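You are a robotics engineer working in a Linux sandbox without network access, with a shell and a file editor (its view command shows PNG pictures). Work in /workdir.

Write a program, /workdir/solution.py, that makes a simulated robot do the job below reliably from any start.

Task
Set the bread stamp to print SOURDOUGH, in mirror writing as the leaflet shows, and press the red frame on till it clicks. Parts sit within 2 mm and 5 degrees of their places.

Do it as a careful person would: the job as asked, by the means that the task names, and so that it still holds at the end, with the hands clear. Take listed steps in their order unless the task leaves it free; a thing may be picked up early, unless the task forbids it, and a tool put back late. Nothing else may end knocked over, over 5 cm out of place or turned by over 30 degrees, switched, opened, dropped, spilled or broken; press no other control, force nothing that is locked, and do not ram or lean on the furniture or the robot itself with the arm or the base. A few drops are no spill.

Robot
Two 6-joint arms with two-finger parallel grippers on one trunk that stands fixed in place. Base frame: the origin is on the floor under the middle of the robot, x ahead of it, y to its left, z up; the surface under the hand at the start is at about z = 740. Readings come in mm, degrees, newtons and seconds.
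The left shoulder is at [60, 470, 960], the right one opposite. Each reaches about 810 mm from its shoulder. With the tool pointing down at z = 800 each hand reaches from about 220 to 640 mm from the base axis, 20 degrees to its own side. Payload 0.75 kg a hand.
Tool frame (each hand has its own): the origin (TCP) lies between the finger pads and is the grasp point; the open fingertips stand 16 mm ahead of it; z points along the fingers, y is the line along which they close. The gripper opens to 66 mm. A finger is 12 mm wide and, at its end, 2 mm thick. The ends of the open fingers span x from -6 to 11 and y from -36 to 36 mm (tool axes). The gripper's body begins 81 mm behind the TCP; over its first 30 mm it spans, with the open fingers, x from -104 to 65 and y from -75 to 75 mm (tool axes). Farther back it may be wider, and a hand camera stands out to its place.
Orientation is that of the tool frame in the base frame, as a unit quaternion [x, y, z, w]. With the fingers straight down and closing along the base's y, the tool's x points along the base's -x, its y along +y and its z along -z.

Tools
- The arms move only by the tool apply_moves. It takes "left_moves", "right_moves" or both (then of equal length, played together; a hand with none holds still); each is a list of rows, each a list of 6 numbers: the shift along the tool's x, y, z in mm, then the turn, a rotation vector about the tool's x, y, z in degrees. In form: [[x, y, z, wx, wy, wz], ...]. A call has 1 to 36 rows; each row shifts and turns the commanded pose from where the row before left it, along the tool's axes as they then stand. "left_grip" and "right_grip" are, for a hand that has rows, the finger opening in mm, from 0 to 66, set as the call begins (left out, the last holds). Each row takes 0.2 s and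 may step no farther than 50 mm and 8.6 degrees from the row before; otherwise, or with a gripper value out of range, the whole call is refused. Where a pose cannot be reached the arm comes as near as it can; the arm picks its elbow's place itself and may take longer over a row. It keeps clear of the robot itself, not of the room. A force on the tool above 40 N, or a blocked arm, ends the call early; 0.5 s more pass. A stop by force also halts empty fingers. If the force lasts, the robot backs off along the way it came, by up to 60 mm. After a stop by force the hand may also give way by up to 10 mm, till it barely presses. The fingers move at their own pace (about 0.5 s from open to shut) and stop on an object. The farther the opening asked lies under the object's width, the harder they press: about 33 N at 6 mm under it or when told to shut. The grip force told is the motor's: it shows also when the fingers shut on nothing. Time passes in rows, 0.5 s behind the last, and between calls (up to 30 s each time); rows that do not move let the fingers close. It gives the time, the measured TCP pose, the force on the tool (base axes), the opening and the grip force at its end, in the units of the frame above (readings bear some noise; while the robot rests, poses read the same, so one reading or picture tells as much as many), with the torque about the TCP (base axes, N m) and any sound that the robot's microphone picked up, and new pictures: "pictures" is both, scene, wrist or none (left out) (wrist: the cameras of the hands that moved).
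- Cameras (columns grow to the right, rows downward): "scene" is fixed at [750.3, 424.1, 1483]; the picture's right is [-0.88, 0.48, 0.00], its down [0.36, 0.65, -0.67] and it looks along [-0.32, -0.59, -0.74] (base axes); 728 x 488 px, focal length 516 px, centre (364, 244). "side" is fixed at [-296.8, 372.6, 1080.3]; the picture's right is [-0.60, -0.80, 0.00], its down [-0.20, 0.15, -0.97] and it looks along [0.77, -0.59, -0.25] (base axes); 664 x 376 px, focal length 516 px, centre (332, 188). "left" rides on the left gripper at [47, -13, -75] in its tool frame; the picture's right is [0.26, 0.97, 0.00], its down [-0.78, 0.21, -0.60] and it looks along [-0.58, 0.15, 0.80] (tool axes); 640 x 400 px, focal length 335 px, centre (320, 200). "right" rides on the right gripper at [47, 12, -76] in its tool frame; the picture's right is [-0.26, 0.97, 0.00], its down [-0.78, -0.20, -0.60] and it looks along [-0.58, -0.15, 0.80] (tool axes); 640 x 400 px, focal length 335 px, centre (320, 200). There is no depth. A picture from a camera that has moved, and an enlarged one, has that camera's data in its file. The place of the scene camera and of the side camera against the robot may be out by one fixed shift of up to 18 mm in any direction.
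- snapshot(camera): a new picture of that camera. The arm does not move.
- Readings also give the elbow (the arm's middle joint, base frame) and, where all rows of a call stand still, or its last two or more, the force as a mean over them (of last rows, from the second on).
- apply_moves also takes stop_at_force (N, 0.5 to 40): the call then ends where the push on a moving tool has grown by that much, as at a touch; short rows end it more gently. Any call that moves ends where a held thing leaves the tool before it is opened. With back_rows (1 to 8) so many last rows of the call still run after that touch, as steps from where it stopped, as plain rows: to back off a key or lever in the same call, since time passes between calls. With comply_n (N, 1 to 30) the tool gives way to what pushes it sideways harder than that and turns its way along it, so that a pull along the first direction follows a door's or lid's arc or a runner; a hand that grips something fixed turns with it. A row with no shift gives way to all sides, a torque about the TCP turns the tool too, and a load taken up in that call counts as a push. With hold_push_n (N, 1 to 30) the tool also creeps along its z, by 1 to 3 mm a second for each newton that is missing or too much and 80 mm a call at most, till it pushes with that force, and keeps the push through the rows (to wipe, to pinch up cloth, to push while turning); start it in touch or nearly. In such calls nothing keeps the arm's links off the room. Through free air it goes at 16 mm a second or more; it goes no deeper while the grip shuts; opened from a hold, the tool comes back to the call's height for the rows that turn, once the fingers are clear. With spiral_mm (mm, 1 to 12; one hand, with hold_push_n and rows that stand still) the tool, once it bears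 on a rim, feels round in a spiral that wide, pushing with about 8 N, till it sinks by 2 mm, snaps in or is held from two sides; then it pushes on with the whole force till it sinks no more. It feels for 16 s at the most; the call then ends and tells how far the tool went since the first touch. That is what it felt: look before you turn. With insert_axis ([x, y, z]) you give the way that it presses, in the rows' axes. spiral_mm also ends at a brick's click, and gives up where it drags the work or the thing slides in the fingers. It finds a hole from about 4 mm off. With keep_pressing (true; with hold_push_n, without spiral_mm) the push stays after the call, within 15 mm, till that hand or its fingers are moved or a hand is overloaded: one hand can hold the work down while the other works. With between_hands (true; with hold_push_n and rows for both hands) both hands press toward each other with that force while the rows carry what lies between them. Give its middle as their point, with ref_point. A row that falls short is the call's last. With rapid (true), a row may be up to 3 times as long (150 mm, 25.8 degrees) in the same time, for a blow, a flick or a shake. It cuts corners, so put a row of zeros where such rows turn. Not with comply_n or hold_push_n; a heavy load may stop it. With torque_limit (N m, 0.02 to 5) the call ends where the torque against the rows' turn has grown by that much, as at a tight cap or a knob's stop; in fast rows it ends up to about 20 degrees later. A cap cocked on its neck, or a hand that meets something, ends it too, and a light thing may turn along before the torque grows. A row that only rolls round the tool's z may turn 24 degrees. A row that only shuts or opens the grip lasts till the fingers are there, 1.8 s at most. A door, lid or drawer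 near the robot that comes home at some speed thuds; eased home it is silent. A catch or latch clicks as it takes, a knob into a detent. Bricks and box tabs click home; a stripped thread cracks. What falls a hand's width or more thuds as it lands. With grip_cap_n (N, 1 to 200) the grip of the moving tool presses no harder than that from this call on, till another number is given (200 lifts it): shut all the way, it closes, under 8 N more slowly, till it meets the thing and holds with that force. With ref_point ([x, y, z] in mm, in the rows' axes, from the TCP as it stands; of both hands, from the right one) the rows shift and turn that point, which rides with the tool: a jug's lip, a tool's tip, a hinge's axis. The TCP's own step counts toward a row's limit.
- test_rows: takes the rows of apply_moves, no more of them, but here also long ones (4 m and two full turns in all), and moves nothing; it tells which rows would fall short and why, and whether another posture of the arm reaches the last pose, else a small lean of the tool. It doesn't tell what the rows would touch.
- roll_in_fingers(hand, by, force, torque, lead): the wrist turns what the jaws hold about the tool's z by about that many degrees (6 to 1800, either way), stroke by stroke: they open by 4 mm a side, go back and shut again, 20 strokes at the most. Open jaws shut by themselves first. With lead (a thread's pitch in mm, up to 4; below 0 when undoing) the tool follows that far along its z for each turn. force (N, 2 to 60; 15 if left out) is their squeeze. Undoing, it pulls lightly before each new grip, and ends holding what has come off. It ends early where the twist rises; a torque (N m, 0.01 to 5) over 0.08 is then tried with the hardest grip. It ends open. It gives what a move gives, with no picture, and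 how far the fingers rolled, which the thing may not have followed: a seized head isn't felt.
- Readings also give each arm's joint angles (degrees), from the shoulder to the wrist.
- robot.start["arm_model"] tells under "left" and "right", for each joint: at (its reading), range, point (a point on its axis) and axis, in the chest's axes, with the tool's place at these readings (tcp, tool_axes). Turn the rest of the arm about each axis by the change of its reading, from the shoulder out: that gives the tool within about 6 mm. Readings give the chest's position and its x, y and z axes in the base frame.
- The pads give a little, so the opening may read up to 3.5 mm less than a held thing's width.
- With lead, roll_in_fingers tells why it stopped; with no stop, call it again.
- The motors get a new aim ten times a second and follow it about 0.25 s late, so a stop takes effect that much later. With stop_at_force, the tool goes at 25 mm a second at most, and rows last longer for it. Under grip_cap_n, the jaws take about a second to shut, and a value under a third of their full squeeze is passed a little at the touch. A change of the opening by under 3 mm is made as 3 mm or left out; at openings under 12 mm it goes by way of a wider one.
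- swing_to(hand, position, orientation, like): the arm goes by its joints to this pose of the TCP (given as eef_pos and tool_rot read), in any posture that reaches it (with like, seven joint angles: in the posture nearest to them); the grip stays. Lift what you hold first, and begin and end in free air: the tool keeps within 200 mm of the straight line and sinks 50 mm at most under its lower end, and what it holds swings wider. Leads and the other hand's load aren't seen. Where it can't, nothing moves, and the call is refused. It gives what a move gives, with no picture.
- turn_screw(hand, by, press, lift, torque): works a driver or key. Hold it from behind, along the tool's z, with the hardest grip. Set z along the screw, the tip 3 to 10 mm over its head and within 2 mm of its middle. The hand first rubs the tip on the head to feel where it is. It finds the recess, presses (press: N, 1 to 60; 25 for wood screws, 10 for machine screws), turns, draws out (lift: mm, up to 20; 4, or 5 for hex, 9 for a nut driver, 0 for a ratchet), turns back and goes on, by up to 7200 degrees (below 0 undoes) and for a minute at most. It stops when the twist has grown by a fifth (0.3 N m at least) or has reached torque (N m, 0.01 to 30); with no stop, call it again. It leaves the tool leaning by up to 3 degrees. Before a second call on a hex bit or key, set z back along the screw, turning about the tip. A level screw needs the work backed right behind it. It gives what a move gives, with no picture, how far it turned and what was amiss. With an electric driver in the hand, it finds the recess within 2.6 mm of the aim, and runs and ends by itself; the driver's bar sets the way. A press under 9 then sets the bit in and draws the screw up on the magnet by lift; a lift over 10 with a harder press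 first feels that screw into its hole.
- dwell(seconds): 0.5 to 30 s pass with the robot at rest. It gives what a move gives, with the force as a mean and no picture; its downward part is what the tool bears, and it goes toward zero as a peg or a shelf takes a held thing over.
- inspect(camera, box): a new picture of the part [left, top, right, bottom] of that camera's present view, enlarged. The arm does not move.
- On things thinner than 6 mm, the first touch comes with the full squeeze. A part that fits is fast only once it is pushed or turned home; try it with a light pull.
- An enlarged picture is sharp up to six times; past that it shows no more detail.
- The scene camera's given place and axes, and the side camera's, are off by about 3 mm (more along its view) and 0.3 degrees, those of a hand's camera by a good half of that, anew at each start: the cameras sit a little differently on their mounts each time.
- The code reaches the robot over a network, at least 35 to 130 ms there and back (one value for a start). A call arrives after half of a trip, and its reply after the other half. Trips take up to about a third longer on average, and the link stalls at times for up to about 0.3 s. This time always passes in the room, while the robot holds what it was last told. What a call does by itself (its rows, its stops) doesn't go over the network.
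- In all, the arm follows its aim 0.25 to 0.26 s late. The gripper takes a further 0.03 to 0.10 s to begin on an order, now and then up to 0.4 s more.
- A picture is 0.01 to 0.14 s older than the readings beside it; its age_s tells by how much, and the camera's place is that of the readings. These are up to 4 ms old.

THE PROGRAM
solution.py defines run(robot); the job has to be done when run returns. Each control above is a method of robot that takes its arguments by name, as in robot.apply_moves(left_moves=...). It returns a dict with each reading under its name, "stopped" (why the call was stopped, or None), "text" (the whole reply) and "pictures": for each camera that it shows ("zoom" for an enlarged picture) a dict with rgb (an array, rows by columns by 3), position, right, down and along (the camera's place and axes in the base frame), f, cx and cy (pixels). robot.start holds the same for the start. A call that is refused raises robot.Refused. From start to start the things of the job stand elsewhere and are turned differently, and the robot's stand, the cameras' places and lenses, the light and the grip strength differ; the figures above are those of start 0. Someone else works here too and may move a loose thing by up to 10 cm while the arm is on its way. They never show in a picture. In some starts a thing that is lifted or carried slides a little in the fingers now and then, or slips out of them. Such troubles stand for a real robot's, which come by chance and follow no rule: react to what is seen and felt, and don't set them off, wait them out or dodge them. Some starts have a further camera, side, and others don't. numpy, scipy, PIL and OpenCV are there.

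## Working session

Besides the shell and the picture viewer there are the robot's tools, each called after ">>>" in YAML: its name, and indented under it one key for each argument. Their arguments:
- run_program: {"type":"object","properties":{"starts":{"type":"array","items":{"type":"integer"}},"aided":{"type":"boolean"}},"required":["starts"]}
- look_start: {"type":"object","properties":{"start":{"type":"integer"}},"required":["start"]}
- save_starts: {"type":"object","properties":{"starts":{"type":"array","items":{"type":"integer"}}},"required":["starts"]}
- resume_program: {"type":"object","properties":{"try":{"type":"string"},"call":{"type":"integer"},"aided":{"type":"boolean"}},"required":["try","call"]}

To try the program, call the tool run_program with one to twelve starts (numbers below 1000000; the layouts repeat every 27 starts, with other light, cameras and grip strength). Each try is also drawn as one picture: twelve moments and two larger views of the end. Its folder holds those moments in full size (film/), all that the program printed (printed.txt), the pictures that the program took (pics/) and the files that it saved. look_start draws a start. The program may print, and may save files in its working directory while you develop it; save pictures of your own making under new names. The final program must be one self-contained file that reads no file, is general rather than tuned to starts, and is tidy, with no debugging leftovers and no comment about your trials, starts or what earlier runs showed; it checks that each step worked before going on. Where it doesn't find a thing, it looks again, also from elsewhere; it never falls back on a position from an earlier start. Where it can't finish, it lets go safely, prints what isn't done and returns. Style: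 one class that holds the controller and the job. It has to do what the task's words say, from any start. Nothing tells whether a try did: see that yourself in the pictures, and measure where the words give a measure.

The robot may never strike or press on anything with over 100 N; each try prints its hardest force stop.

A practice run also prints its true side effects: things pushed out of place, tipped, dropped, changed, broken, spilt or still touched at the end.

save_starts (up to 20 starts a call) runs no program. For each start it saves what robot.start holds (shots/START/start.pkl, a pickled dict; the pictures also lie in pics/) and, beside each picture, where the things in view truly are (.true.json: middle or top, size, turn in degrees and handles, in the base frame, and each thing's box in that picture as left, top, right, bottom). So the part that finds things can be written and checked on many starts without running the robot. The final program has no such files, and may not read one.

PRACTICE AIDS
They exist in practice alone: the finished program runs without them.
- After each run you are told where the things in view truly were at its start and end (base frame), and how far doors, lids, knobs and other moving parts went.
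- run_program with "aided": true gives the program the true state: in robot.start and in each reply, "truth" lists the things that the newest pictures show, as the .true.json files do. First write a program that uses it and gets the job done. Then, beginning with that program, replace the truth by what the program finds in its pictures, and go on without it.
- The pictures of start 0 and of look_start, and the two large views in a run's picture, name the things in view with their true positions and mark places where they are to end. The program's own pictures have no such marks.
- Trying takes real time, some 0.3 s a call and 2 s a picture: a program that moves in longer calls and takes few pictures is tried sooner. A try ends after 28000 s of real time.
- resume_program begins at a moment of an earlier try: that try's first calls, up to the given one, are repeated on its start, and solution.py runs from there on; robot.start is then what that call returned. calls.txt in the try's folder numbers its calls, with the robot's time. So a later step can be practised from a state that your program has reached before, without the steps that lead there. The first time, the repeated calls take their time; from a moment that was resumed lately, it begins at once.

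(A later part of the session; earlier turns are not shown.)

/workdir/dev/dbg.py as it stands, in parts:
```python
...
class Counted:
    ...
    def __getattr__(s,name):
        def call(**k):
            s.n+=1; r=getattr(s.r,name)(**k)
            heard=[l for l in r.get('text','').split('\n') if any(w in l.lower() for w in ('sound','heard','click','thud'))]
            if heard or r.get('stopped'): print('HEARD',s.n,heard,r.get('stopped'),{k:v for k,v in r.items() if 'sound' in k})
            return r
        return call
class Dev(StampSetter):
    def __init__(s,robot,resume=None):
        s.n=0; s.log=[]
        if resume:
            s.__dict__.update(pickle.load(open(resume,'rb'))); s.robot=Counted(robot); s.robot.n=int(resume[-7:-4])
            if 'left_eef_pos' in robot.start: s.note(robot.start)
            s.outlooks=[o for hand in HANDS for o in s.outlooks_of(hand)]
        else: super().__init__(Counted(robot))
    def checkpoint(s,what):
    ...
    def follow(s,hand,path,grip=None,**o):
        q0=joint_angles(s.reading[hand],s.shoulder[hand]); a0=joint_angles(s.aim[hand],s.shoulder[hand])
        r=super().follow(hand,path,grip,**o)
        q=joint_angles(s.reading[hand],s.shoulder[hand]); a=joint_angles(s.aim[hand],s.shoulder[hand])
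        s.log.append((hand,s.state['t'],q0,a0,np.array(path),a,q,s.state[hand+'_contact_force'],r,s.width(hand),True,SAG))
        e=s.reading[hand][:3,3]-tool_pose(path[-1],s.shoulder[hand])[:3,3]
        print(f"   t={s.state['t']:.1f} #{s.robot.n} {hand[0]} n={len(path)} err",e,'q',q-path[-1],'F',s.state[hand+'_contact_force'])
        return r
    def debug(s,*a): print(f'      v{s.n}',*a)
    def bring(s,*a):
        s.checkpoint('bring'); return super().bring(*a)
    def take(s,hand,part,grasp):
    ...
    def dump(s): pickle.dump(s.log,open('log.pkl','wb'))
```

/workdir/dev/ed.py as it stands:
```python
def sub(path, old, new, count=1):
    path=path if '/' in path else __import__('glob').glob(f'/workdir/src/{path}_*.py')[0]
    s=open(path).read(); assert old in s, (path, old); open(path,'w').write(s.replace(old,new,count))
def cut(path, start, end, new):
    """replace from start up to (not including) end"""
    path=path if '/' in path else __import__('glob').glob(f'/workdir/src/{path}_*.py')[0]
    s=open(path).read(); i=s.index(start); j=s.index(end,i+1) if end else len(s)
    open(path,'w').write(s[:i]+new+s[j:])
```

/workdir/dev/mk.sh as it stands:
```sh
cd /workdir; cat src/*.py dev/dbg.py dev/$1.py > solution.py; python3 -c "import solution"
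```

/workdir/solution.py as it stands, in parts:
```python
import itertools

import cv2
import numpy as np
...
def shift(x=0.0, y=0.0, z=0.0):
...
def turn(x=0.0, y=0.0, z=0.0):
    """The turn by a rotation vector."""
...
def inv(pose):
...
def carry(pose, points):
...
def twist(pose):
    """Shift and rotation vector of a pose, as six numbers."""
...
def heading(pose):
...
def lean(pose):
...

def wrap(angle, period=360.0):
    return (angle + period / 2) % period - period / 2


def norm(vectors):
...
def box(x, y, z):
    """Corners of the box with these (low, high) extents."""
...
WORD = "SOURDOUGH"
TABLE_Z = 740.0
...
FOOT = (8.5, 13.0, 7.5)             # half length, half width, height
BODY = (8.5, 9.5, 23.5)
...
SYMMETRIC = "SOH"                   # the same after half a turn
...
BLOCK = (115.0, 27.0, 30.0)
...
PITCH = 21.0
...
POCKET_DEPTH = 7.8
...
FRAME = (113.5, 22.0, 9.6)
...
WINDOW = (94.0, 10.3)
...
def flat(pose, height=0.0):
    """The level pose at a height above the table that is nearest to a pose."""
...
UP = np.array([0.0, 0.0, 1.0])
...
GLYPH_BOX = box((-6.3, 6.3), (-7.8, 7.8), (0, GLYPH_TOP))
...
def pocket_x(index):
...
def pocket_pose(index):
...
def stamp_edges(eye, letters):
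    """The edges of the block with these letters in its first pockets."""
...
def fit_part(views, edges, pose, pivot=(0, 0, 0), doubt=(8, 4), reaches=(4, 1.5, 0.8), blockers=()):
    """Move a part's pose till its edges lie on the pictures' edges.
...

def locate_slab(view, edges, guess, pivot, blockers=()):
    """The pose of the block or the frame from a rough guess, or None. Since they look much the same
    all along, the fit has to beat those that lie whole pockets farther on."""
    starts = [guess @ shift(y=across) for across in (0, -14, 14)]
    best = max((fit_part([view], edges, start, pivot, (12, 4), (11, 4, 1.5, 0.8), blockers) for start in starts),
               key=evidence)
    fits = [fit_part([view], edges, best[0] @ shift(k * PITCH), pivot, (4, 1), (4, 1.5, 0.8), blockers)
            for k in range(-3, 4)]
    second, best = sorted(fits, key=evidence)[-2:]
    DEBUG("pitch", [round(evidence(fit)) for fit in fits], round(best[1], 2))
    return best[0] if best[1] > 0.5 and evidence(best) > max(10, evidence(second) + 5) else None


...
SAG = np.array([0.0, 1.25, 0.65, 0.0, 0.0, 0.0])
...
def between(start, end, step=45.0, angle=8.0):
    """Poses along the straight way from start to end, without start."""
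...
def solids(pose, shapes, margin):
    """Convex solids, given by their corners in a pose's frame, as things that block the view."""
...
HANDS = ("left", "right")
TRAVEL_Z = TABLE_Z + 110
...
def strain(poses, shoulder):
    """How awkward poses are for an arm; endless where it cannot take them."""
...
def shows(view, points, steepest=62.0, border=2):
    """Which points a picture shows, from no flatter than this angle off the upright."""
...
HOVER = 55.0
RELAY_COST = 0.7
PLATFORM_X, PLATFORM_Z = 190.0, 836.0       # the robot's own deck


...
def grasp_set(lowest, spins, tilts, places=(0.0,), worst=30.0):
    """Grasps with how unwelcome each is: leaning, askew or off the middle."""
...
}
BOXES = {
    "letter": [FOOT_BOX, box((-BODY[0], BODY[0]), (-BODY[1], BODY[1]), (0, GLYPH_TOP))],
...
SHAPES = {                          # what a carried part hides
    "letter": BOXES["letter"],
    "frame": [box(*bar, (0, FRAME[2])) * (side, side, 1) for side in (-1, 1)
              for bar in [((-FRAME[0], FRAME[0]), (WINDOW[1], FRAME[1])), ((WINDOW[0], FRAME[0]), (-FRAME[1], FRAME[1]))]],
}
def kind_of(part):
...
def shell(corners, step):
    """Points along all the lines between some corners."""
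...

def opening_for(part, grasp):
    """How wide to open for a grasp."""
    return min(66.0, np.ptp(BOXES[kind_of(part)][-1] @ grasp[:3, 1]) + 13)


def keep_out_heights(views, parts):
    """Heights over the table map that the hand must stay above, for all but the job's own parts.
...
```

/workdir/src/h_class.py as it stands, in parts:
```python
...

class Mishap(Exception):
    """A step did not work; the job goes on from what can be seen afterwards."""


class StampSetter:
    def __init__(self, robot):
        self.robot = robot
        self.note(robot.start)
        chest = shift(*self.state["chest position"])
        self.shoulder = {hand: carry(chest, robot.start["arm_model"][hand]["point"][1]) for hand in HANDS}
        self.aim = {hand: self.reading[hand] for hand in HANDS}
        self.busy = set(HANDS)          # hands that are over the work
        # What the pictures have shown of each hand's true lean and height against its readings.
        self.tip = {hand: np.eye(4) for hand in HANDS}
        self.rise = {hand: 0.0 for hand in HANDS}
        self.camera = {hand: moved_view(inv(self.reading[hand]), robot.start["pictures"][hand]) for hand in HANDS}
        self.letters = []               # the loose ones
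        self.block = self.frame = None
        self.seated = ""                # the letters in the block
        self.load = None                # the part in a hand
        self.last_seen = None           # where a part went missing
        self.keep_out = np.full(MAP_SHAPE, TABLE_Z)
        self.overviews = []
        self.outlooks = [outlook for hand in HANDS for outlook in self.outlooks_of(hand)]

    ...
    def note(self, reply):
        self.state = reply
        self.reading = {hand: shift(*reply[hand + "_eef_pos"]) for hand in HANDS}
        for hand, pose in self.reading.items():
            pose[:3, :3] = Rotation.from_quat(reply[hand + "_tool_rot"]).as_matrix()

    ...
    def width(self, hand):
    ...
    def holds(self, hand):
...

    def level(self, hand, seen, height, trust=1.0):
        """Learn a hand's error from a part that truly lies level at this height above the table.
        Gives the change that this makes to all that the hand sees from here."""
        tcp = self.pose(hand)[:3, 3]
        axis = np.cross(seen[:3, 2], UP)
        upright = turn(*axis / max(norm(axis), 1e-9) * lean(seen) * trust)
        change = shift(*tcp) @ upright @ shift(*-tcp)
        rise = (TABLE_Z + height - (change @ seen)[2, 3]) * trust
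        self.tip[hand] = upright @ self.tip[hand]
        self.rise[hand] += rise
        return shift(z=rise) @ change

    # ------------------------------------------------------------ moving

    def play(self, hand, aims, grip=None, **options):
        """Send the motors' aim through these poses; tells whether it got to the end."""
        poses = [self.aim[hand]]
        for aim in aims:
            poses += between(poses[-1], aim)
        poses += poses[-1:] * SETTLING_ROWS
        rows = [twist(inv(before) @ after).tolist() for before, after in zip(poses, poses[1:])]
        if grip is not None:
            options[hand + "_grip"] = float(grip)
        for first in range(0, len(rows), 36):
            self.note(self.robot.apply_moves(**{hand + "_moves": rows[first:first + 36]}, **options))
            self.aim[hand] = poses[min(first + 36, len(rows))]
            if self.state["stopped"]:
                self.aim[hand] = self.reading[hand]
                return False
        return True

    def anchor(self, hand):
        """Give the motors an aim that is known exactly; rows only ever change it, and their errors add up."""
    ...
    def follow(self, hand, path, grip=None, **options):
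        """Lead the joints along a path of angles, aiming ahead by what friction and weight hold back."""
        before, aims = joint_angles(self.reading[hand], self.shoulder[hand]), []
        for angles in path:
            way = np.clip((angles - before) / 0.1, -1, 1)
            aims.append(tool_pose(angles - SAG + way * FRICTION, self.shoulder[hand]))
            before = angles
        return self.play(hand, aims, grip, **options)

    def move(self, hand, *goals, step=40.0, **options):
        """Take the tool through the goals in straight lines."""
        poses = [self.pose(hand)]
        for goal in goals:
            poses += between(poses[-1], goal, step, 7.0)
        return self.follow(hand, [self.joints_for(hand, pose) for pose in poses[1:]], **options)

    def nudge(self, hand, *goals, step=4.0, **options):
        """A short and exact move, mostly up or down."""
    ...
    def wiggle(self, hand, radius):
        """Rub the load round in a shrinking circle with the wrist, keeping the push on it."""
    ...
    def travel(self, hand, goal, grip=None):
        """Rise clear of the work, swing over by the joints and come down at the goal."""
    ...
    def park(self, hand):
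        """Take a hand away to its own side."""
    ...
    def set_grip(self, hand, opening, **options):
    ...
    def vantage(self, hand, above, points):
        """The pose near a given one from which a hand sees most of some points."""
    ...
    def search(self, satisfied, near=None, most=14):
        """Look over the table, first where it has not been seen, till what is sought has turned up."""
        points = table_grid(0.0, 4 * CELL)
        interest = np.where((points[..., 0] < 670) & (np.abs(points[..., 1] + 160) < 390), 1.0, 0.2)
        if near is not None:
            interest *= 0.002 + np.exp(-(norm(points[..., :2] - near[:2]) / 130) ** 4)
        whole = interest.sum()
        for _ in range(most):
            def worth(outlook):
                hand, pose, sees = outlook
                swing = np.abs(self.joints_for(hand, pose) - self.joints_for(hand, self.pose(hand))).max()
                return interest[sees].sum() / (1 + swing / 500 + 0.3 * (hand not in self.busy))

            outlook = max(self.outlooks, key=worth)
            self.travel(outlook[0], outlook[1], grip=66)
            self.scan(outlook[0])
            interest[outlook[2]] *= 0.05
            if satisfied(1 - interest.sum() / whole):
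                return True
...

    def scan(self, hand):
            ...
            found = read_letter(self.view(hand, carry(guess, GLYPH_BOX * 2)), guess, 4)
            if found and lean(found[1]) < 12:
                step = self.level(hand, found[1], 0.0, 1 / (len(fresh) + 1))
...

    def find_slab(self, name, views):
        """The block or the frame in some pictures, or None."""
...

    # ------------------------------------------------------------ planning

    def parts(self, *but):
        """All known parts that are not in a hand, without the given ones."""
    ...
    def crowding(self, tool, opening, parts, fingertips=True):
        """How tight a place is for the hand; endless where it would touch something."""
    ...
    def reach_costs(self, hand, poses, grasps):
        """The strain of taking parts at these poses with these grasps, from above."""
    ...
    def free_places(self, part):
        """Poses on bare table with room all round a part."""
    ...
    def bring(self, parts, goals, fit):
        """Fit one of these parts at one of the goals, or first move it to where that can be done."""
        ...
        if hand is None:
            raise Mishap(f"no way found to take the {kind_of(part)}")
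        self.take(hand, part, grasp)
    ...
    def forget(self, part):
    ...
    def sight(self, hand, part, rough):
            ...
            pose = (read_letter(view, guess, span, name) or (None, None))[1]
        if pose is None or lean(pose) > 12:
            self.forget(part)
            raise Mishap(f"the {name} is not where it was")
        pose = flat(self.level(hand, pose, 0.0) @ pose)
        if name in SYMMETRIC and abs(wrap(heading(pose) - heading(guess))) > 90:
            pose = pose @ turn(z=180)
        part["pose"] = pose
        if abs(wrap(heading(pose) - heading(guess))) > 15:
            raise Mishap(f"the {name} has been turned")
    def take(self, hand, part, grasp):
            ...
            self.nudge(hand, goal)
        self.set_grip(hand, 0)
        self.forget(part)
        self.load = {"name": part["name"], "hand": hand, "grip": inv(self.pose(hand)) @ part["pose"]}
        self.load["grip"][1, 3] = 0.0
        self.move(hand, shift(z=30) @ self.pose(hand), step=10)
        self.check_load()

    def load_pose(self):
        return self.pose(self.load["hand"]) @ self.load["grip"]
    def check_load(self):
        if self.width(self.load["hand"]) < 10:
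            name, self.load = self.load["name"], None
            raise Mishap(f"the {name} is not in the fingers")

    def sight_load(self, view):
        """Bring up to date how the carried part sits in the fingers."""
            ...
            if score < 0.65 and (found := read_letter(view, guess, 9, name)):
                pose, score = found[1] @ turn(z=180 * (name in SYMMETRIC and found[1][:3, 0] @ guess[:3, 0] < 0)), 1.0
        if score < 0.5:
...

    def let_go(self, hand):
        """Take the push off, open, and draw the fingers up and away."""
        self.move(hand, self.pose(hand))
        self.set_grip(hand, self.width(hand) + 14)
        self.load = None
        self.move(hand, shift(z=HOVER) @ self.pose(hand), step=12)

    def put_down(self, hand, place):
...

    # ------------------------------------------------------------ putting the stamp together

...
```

```bash
cd /workdir && cp -r src /tmp/src_before_top && python3 - <<'E'
exec(open('/workdir/dev/ed.py').read())
sub('h','''class Mishap(Exception):
    """A step did not work; the job goes on from what can be seen afterwards."""


class StampSetter:
    def __init__(self, robot):
        self.robot = robot
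        self.note(robot.start)
''','''class StampSetter:
    """A step that does not work raises RuntimeError; the job then goes on from what can be seen."""

    def __init__(self, robot):
        self.robot = robot
        self.clicked = False
        self.note(robot.start)
''')
s=open('/workdir/src/h_class.py').read().replace('raise Mishap(','raise RuntimeError('); open('/workdir/src/h_class.py','w').write(s)
sub('h','''        self.seated = ""                # the letters in the block
''','''        self.block_moved = False
        self.seated = ""                # the letters in the block
        self.framed = False             # whether the frame lies round them
''')
sub('h','''        self.state = reply
''','''        self.state = reply
        self.clicked |= re.search("heard:.*(snap|click)", reply.get("text", "")) is not None
''')
sub('a','import itertools\n','import itertools\nimport re\n')
cut('h','    def level(self','    # ------------------------------------------------------------ moving','''    def levelling(self, hand, seen, height, trust=1.0):
        """The turn about the TCP and the rise that bring a part level, at this height above the table."""
        tcp = self.pose(hand)[:3, 3]
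        axis = np.cross(seen[:3, 2], UP)
        upright = turn(*axis / max(norm(axis), 1e-9) * lean(seen) * trust)
        return upright, (TABLE_Z + height - tcp[2] - carry(upright, seen[:3, 3] - tcp)[2]) * trust

    def is_level(self, hand, seen, height):
        """Whether a part lies level at this height, as far as a hand's own error lets it tell."""
        return lean(seen) < 12 and abs(self.levelling(hand, seen, height)[1]) < 14

    def level(self, hand, seen, height, trust=1.0):
        """Learn a hand's error from a part that truly lies level at this height above the table.
        Gives the change that this makes to all that the hand sees from here."""
        tcp = self.pose(hand)[:3, 3]
        upright, rise = self.levelling(hand, seen, height, trust)
        self.tip[hand] = upright @ self.tip[hand]
        self.rise[hand] += rise
        return shift(*tcp + UP * rise) @ upright @ shift(*-tcp)

''')
sub('h','''        """Send the motors' aim through these poses; tells whether it got to the end."""''','''        """Send the motors' aim through these poses."""''')
sub('h','''                self.aim[hand] = self.reading[hand]
                return False
        return True
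''','''                self.aim[hand] = self.reading[hand]
                raise RuntimeError(f"the {hand} arm was stopped: {self.state['stopped']}")
''')
s=open('/workdir/src/h_class.py').read().replace('return self.play(','self.play(').replace('return self.follow(','self.follow('); open('/workdir/src/h_class.py','w').write(s)
sub('h','''            outlook = max(self.outlooks, key=worth)
            self.travel(outlook[0], outlook[1], grip=66)
''','''            outlook = max((each for each in self.outlooks if not self.load or self.holds(each[0])), key=worth)
            self.travel(outlook[0], outlook[1], None if self.load else 66)
''')
sub('h','''        whole = interest.sum()
''','''        whole, self.overviews = interest.sum(), []
''')
sub('h','if found and lean(found[1]) < 12:','if found and self.is_level(hand, found[1], 0.0):')
cut('h','    def find_slab(self','    # ------------------------------------------------------------ planning','''    def block_model(self, eye):
        return stamp_edges(eye, self.seated)

    def slab_guesses(self, name, views):
        """Rough poses of the block or the frame; the block keeps the way round that it had."""
        known = self.block["pose"] if name == "block" and self.block else None
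        return [guess if known is None else facing(guess, known) for guess in slab_guesses(views, name)]

    def find_slab(self, name):
        """The block or the frame in the pictures of the latest search, or None."""
        edges = self.block_model if name == "block" else frame_edges
        outline = shell(BOXES[name][0] * (1, 1, 0), 10)
        for guess in self.slab_guesses(name, self.overviews):
            view = max(self.overviews, key=lambda each: shows(each, carry(guess, outline)).sum())
            guess = min(self.slab_guesses(name, [view]), key=lambda pose: norm(pose[:3, 3] - guess[:3, 3]), default=guess)
            pose, score, _ = fit_part([view], edges, guess, doubt=(10, 3), reaches=(9, 3, 1.5))
            if score > 0.45:
                return {"name": name, "pose": flat(pose, BLOCK[2] * (name == "block"))}
        return None

    def find_again(self, name, near):
        """Search for the block or the frame round where it was."""
        if not self.search(lambda covered: covered > 0.6 and self.find_slab(name), near):
            raise RuntimeError(f"the {name} cannot be found")
        return self.find_slab(name)

    def survey(self):
        def satisfied(covered):
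            names = "".join(letter["name"] for letter in self.letters)
            if covered < 0.85:
                return False
            self.block = self.block or self.find_slab("block")
            self.frame = self.frame or self.find_slab("frame")
            return self.block and self.frame and all(names.count(name) >= WORD.count(name) for name in WORD)

        self.search(satisfied)
        self.keep_out = keep_out_heights(self.overviews, self.parts())
        if self.block is None:
            raise RuntimeError("the block cannot be found")

''')
sub('a','''def wrap(angle''','''def facing(pose, other):
    """A pose, or the same after half a turn if that is nearer to another's heading."""
    return pose if pose[:3, 0] @ other[:3, 0] >= 0 else pose @ turn(z=180)


def wrap(angle''')
sub('h','''        if pose is None or lean(pose) > 12:
            self.forget(part)''','''        if pose is None or not self.is_level(hand, pose, 0.0):
            self.forget(part)''')
sub('h','''        if name in SYMMETRIC and abs(wrap(heading(pose) - heading(guess))) > 90:
            pose = pose @ turn(z=180)
        part["pose"] = pose
''','''        part["pose"] = pose = facing(pose, guess) if name in SYMMETRIC else pose
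''')
sub('h','''pose, score = found[1] @ turn(z=180 * (name in SYMMETRIC and found[1][:3, 0] @ guess[:3, 0] < 0)), 1.0''','''pose, score = facing(found[1], guess) if name in SYMMETRIC else found[1], 1.0''')
sub('h','''        self.set_grip(hand, 0)
        self.forget(part)
        self.load = {"name": part["name"], "hand": hand, "grip": inv(self.pose(hand)) @ part["pose"]}
        self.load["grip"][1, 3] = 0.0
''','''        self.set_grip(hand, 0)
        if not -6 < self.width(hand) - span_of(part, grasp) < 2:
            self.let_go(hand, opening_for(part, grasp))
            raise RuntimeError(f"the fingers did not close well on the {part['name']}")
        self.forget(part)
        self.load = {"name": part["name"], "hand": hand, "grip": inv(self.pose(hand)) @ part["pose"]}
        self.load["grip"][1, 3] = inv(grasp)[1, 3]
''')
sub('h','''        if self.width(self.load["hand"]) < 10:
            name, self.load = self.load["name"], None
''','''        if self.width(self.load["hand"]) < 6:
            self.last_seen = self.load_pose()[:3, 3]
            name, self.load = self.load["name"], None
''')
sub('h','''    def let_go(self, hand):
        """Take the push off, open, and draw the fingers up and away."""
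        self.move(hand, self.pose(hand))
        self.set_grip(hand, self.width(hand) + 14)
        self.load = None
''','''    def let_go(self, hand, opening=None):
        """Take the push off, open, and draw the fingers up and away."""
        self.move(hand, self.pose(hand))
        self.load = None
        self.set_grip(hand, opening or self.width(hand) + 13)
''')
cut('h','    # ------------------------------------------------------------ putting the stamp together',None,'''    def put_aside(self):
        """Put the carried part on a free place nearby."""
        hand, grasp = self.load["hand"], inv(self.load["grip"])
        places, costs = self.free_places(self.load)
        costs += self.reach_costs(hand, places, grasp[None])[:, 0] + norm((places - self.pose(hand))[:, :2, 3]) / 300
        for place in places[np.argsort(costs)[:np.isfinite(costs).sum()]]:
            if self.crowding(place @ grasp, self.width(hand) + 13, self.parts()) < 1:
                return self.put_down(hand, place)
        raise RuntimeError(f"no free place for the {self.load['name']}")

    # ------------------------------------------------------------ putting the stamp together

    def sight_block(self, hand, view, along, rough):
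        """Bring the block's pose up to date from a close picture of it round a place along its length.
        Gives the edge samples that were looked for, with how well each was found."""
        pose, pivot = self.block["pose"], (along, 0, 0)
        blockers = solids(self.load_pose(), SHAPES[kind_of(self.load)], 1.5) if self.load else []
        if rough:
            guesses = itertools.chain([pose], self.slab_guesses("block", [view]))
            found = (locate_slab(view, self.block_model, guess, pivot, blockers) for guess in guesses)
            pose = next((each for each in found if each is not None), None)
        if pose is not None:
            blockers += solids(pose, SHAPES["frame"], 1.5) if self.framed else []
            pose, score, samples = fit_part([view], self.block_model, pose, pivot, (5, 1.5), (6, 2, 0.6), blockers)
            self.debug("block", round(score, 2), len(samples))
            if score > 0.5 and len(samples) > 30 and self.is_level(hand, pose, BLOCK[2]):
                self.block["pose"] = flat(self.level(hand, pose, BLOCK[2]) @ pose, BLOCK[2])
                return samples
        self.block_moved = True
        raise RuntimeError("the block is not where it was")

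    def insert(self, hand, goal):
        """Lower the carried part to its seat on the block, looking and correcting on the way."""
        seat = inv(self.block["pose"]) @ goal
        is_frame = self.load["name"] == "frame"
        entry = BODY[2] - POCKET_DEPTH if is_frame else POCKET_DEPTH
        half_x, half_y = WINDOW if is_frame else FOOT[:2]
        corners = box((-half_x, half_x), (-half_y, half_y), (0,))

        def tool_at(height):
            return self.block["pose"] @ shift(z=height) @ seat @ inv(self.load["grip"])

        def look(rough=False):
            """How high the part's corners are over the seat, and how far the worst lies beside it."""
            self.check_load()
            around = np.vstack([carry(self.load_pose(), GLYPH_BOX * 1.4),
                                carry(self.block["pose"] @ seat, box((-35, 35), (-30, 30), (8, 8)))])
            view = self.view(hand, None if rough or is_frame else around)
            self.sight_load(view)
            self.sight_block(hand, view, seat[0, 3], rough)
            if not np.isfinite(strain(tool_at(0), self.shoulder[hand])):
                raise RuntimeError(f"the place of the {self.load['name']} is out of reach")
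            off = carry(inv(self.block["pose"] @ seat) @ self.load_pose(), corners) - corners
            self.debug("off", twist(inv(self.block["pose"] @ seat) @ self.load_pose()))
            return off[:, 2].mean(), np.abs(off[:, :2]).max()

        landmarks = carry(self.block["pose"], box(seat[0, 3] + np.arange(-10, 51, 10), (-25, 0, 25), (0, 10)))
        self.travel(hand, self.vantage(hand, tool_at(entry + 55), landmarks))
        look(rough=True)
        while norm((tool_at(0) - self.pose(hand))[:2, 3]) > 55:
            self.move(hand, between(self.pose(hand), tool_at(entry + 40), 55)[0])
            look()
        self.move(hand, tool_at(entry + 35), tool_at(entry + 26), step=15)
        look()
        self.move(hand, tool_at(entry + 10), step=6)
        pushes = 0
        for _ in range(16):
            height, miss = look()
            if height > entry + 16 or pushes > 3:
                break
            if height < 2.0 + 1.5 * is_frame:
                return
            if height < entry - 3:
                if pushes:
                    self.debug("wiggle")
                    self.wiggle(hand, 4.0)
                self.nudge(hand, tool_at(-2), step=2.5)
                pushes += 1
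            elif miss < 1.2 and height > entry + 0.5:
                self.nudge(hand, tool_at(entry - 4), step=2.5)
            elif miss < 1.7 and height < entry + 0.5:
                self.debug("wiggle")
                self.wiggle(hand, 7.0)
            elif miss < 4.5:
                self.nudge(hand, tool_at(entry + 3))
            else:
                self.move(hand, tool_at(entry + 8), step=6)
        raise RuntimeError(f"the {self.load['name']} would not go into its place")

    def set_letter(self, hand, goal):
        index = len(self.seated)
        self.insert(hand, goal)
        self.let_go(hand)
        self.seated += WORD[index]
        around = carry(self.block["pose"], box(pocket_x(index) + np.array([-45, 45]), (-32, 32), (0, 18)))
        samples = self.sight_block(hand, self.view(hand, around), pocket_x(index), False)
        self.debug("seated", letter_scores(samples))
        if letter_scores(samples)[index] < 0.4:
            self.seated, self.last_seen = WORD[:index], goal[:3, 3]
            raise RuntimeError(f"the {WORD[index]} does not sit in its pocket")

    def next_letter(self):
        name = WORD[len(self.seated)]

        def loose():
            return [letter for letter in self.letters if letter["name"] == name]

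        if not loose() and not self.search(lambda covered: loose(), self.last_seen):
            raise RuntimeError(f"no {name} can be found")
        goal = self.block["pose"] @ pocket_pose(len(self.seated))
        self.bring(loose(), [goal, goal @ turn(z=180)][:1 + (name in SYMMETRIC)], self.set_letter)

    def lay_frame(self, hand, goal):
        self.clicked = False
        self.insert(hand, goal)
        self.let_go(hand)
        self.framed = True

    def fetch_frame(self):
        self.frame = self.frame or self.find_again("frame", self.last_seen)
        self.bring([self.frame], [self.block["pose"], self.block["pose"] @ turn(z=180)], self.lay_frame)

    def press_frame(self):
        """Push the frame home with a fingertip on each of its rails."""
        touches, costs = PRESSES
        costs = [costs + self.reach_costs(hand, [self.block["pose"]], touches)[0] + 0.2 * (hand not in self.busy)
                 for hand in HANDS]
        side, choice = np.unravel_index(np.argmin(costs), np.shape(costs))
        hand, touch = HANDS[side], touches[choice]
        self.travel(hand, shift(z=HOVER) @ self.block["pose"] @ touch, WINDOW[1] + FRAME[1] - 2)
        self.sight_block(hand, self.view(hand), 0, True)
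        self.move(hand, shift(z=HOVER - 10) @ self.block["pose"] @ touch, shift(z=20) @ self.block["pose"] @ touch, step=12)
        for _ in range(3):
            self.sight_block(hand, self.view(hand), 0, False)
            goal = self.block["pose"] @ touch
            if abs((inv(goal) @ self.pose(hand))[1, 3]) < 2.5:
                break
            self.nudge(hand, shift(z=16) @ goal)
        self.nudge(hand, shift(z=10) @ goal, shift(z=-4) @ goal)
        self.debug("touch", (inv(goal) @ self.pose(hand))[:3, 3])
        for force in (24, 30, 30):
            if not self.clicked:
                self.note(self.robot.apply_moves(**{hand + "_moves": [[0.0] * 6] * 6}, hold_push_n=force,
                                                 insert_axis=(-self.pose(hand)[2, :3]).tolist()))
                self.debug("pressed", force, (inv(goal) @ self.pose(hand))[:3, 3], self.state[hand + "_mean force"])
        self.withdraw(hand)
        if not self.clicked:
            raise RuntimeError("the frame has not clicked")

    # ------------------------------------------------------------ the job

    def withdraw(self, hand):
        self.anchor(hand)
        self.move(hand, shift(z=np.clip(TRAVEL_Z - self.pose(hand)[2, 3], 0, HOVER)) @ self.pose(hand), step=12)

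    def step(self):
        """Do the next thing that is to be done."""
        if self.block is None:
            self.survey()
        elif self.block_moved:
            self.block, self.block_moved = self.find_again("block", self.block["pose"][:3, 3]), False
        elif self.load:
            self.check_load()
            self.put_aside()
        elif self.seated != WORD:
            self.next_letter()
        elif not self.framed:
            self.fetch_frame()
        else:
            self.press_frame()

    def work(self):
        setbacks = 0
        for _ in range(MOST_STEPS):
            if self.framed and self.clicked or setbacks > MOST_SETBACKS:
                break
            try:
                self.step()
            except (RuntimeError, self.robot.Refused) as trouble:
                print("Setback:", trouble)
                setbacks += 1
        self.finish()

    def finish(self):
        for hand in sorted(self.busy):
            if self.holds(hand):
                self.put_aside()
            self.park(hand)
        if self.seated != WORD:
            print(f"Not done: the letters {WORD[len(self.seated):]} are not set, and the frame is not on.")
        elif not (self.framed and self.clicked):
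            print("Not done: the letters are set, but the frame has not clicked home.")
        else:
            print(f"Done: the stamp prints {WORD}, and the frame has clicked home.")
''')
sub('g','''def opening_for(part, grasp):
    """How wide to open for a grasp."""
    return min(66.0, np.ptp(BOXES[kind_of(part)][-1] @ grasp[:3, 1]) + 13)
''','''def span_of(part, grasp):
    """How wide a part is between the fingers."""
    return FRAME[1] - WINDOW[1] if abs(grasp[1, 3]) > WINDOW[1] else np.ptp(BOXES[kind_of(part)][-1] @ grasp[:3, 1])


def opening_for(part, grasp):
    return span_of(part, grasp) + 13
''')
sub('g','''BOXES = {''','''PRESSES = grasp_set(FRAME[2] + 1, (0, 180), range(-25, 11, 5))
BOXES = {''')
sub('g','RELAY_COST = 0.7\n','RELAY_COST = 0.7\nMOST_STEPS, MOST_SETBACKS = 60, 12\n')
sub('d','''def locate_slab(''','''def letter_scores(samples):
    """How well the glyph of each pocket's letter was found among the stamp's edge samples."""
    glyphs = samples[samples[:, 2] > BODY[2] - POCKET_DEPTH - 0.1]
    pockets = len(WORD) // 2 - np.round(glyphs[:, 0] / PITCH).astype(int)
    return np.bincount(pockets, glyphs[:, 10], len(WORD)) / np.maximum(np.bincount(pockets, None, len(WORD)), 8)


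def locate_slab(''')
s=open('/workdir/dev/dbg.py').read()
s=s.replace("r=super().follow(hand,path,grip,**o)","super().follow(hand,path,grip,**o); r=True").replace("        return r\n    def debug","    def debug")
s=s.replace("""    def bring(s,*a):
        s.checkpoint('bring'); return super().bring(*a)""","""    def step(s):
        s.checkpoint('step'); return super().step()
    def survey(s):
        super().survey()
        print('SURVEY t',s.state['t'],' '.join(f"{l['name']}:{l['pose'][0,3]:.0f},{l['pose'][1,3]:.0f},{heading(l['pose']):.0f}" for l in s.parts()))
        pickle.dump((s.overviews,s.letters,s.block,s.frame),open('ov.pkl','wb'))""")
s=s.replace("self.log.append","s.log.append").replace("s.width(hand),True,SAG))","s.width(hand),s.load and s.load['name'],SAG))")
s=s.replace("s.__dict__.update(pickle.load(open(resume,'rb')));","s.clicked=s.framed=s.block_moved=False; s.__dict__.update(pickle.load(open(resume,'rb')));")
open('/workdir/dev/dbg.py','w').write(s)
E
cat > dev/full.py <<'E'
def run(robot):
    s=Dev(robot)
    try: s.work()
    finally: s.dump(); print("\n"*1500+'END',s.seated,s.framed,s.clicked,s.state['t'])
E
cat > dev/res.sh <<'E'
# res.sh <run> <call>
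printf "def run(robot):\n    s=Dev(robot,resume='/workdir/runs/$1/ck%03d.pkl')\n    try: s.work()\n    finally: s.dump(); print('\\\\n'*1500+'END',s.seated,s.framed,s.clicked,s.state['t'])\n" $2 > /workdir/dev/_res.py
sh /workdir/dev/mk.sh _res
E
sh dev/res.sh 018_start8 346; tail -5 solution.py
```

```text
    def dump(s): pickle.dump(s.log,open('log.pkl','wb'))
def run(robot):
    s=Dev(robot,resume='/workdir/runs/018_start8/ck346.pkl')
    try: s.work()
    finally: s.dump(); print('\n'*1500+'END',s.seated,s.framed,s.clicked,s.state['t'])
```

>>> resume_program:
  try: "018_start8"
  call: 346

```text
start 8: the program ran to its end; ended at 671 s after 43 calls; force stops 0; side effects: none; picture: runs/020_start8/film.png
truly, at the start (base frame, mm): bread stamp block middle [428.0, 83.0, 758.0], turned 70.0 degrees; letter s block middle [292.0, 10.0, 753.0], turned 77.0 degrees; letter o block middle [583.0, 17.0, 753.0], turned -104.0 degrees; letter u block middle [549.0, -396.0, 753.0], turned -156.0 degrees; letter r block middle [584.0, 85.0, 753.0], turned -34.0 degrees; letter d block middle [406.0, -319.0, 753.0], turned -133.0 degrees; letter o block middle [306.0, 64.0, 753.0], turned -70.0 degrees; letter u block middle [369.0, -147.0, 753.0], turned 63.0 degrees; letter g block middle [415.0, -155.0, 753.0], turned -143.0 degrees; letter h block middle [353.0, -67.0, 753.0], turned -101.0 degrees; stamp frame middle [550.0, -191.0, 745.0], turned 86.0 degrees; letter y block middle [327.0, -105.0, 753.0], turned -85.0 degrees; thermometer middle [362.0, 255.0, 748.0], turned -82.0 degrees; letter e block middle [482.0, -285.0, 753.0], turned -98.0 degrees; green mailer right inner wall middle [401.0, 354.0, 741.0], turned to 0.0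 degrees (shut 90.0, open 0.0); green mailer right wall top middle [401.0, 385.0, 741.0], turned to 0.0 degrees (shut 90.0, open 0.0)
truly, at the end (base frame, mm): bread stamp block middle [438.0, 79.0, 758.0], turned 68.0 degrees; letter s block middle [407.0, 1.0, 774.0], turned -112.0 degrees; letter o block middle [446.0, 99.0, 774.0], turned 68.0 degrees; letter u block middle [423.0, 40.0, 774.0], turned -112.0 degrees; letter r block middle [430.0, 60.0, 774.0], turned -112.0 degrees; letter d block middle [438.0, 80.0, 774.0], turned -112.0 degrees; letter o block middle [415.0, 21.0, 774.0], turned 69.0 degrees; letter u block middle [454.0, 118.0, 774.0], turned -112.0 degrees; letter g block middle [461.0, 138.0, 774.0], turned -112.0 degrees; letter h block middle [469.0, 158.0, 774.0], turned 68.0 degrees; stamp frame middle [438.0, 79.0, 774.0], turned 68.0 degrees; green mailer right outer wall middle [401.0, 418.0, 741.0], turned to -0.0 degrees (shut 90.0, open 0.0); green mailer right inner wall middle [401.0, 354.0, 741.0], turned to 0.0 degrees (shut 90.0, open 0.0); green mailer front wall middle [319.0, 540.0, 741.0], turned to 0.0 degrees (shut 90.0, open 0.0); green mailer middle [401.0, 540.0, 741.0], turned -90.0 degrees; green mailer right back ear middle [483.0, 427.0, 741.0], turned to 0.0 degrees (shut 90.0, open 0.0)
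truly, parts that move: green mailer right inner wall turns from 90 (shut) to 0 (open) degrees: 0 at the start, 0 to 0 on the way, 0 at the end; green mailer right wall top turns from 90 (shut) to 0 (open) degrees: 0 at the start, 0 to 0 on the way, 0 at the end; green mailer right outer wall turns from 90 (shut) to 0 (open) degrees: -0 at the start, -0 to -0 on the way, -0 at the end; green mailer right back ear turns from 90 (shut) to 0 (open) degrees: 0 at the start, 0 to 0 on the way, 0 at the end; green mailer front wall turns from 90 (shut) to 0 (open) degrees: 0 at the start, 0 to 0 on the way, 0 at the end
 F [-0.5, -1.1, -5.9]
      checkpoint 376 step
   t=646.1 #378 r n=17 err [1.   3.3  5.12] q [ 0.59 -0.7  -0.37  0.08 -0.2   0.17] F [5.8, 1.3, 3.0]
   t=652.2 #380 l n=20 err [ 0.62 -0.09  0.  ] q [ 0.07  0.24 -0.45 -0.09  0.34  0.01] F [-0.2, 0.0, 0.2]
       pitch [46, 24, 55, 212, 25, -24, -77] 0.77
      v15 block 0.82 601
   t=658.3 #382 l n=5 err [-1.31 -1.09  0.06] q [-0.18 -0.24  0.46  0.   -0.5   0.22] F [0.3, -0.4, 2.8]
      v16 block 0.77 632
   t=661.3 #384 l n=7 err [ 0.5  -0.39  1.89] q [ 0.01 -0.29  0.17  0.01 -0.22  0.14] F [-2.5, 3.1, 5.5]
      v16 touch [-0.46  0.43  2.1 ]
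HEARD 385 ['heard: snap'] None {}
      v16 pressed 24 [-0.54  1.82  3.6 ] [-8.13, 9.45, 20.19]
   t=666.0 #387 l n=5 err [-0.7  0.3  0.1] q [ 0.01 -0.15  0.26 -0.12 -0.09  0.21] F [0.6, -1.4, -5.5]
   t=671.3 #389 l n=17 err [ 2.7 -2.8  5.2] q [-0.52 -0.39 -0.66  0.02 -0.24 -0.09] F [5.5, -1.6, 1.3]
Done: the stamp prints SOURDOUGH, and the frame has clicked home.




























































































































































































































































































































































































































































































































































































































































































































































































































































































































































































































































































































































































































































































































































































































































































































































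END SOURDOUGH True True 671.3
```

```bash
cd /workdir && sed -i 's/\*1500/*2000/' dev/full.py dev/res.sh && sh dev/mk.sh full
```

```text
(no output)
```

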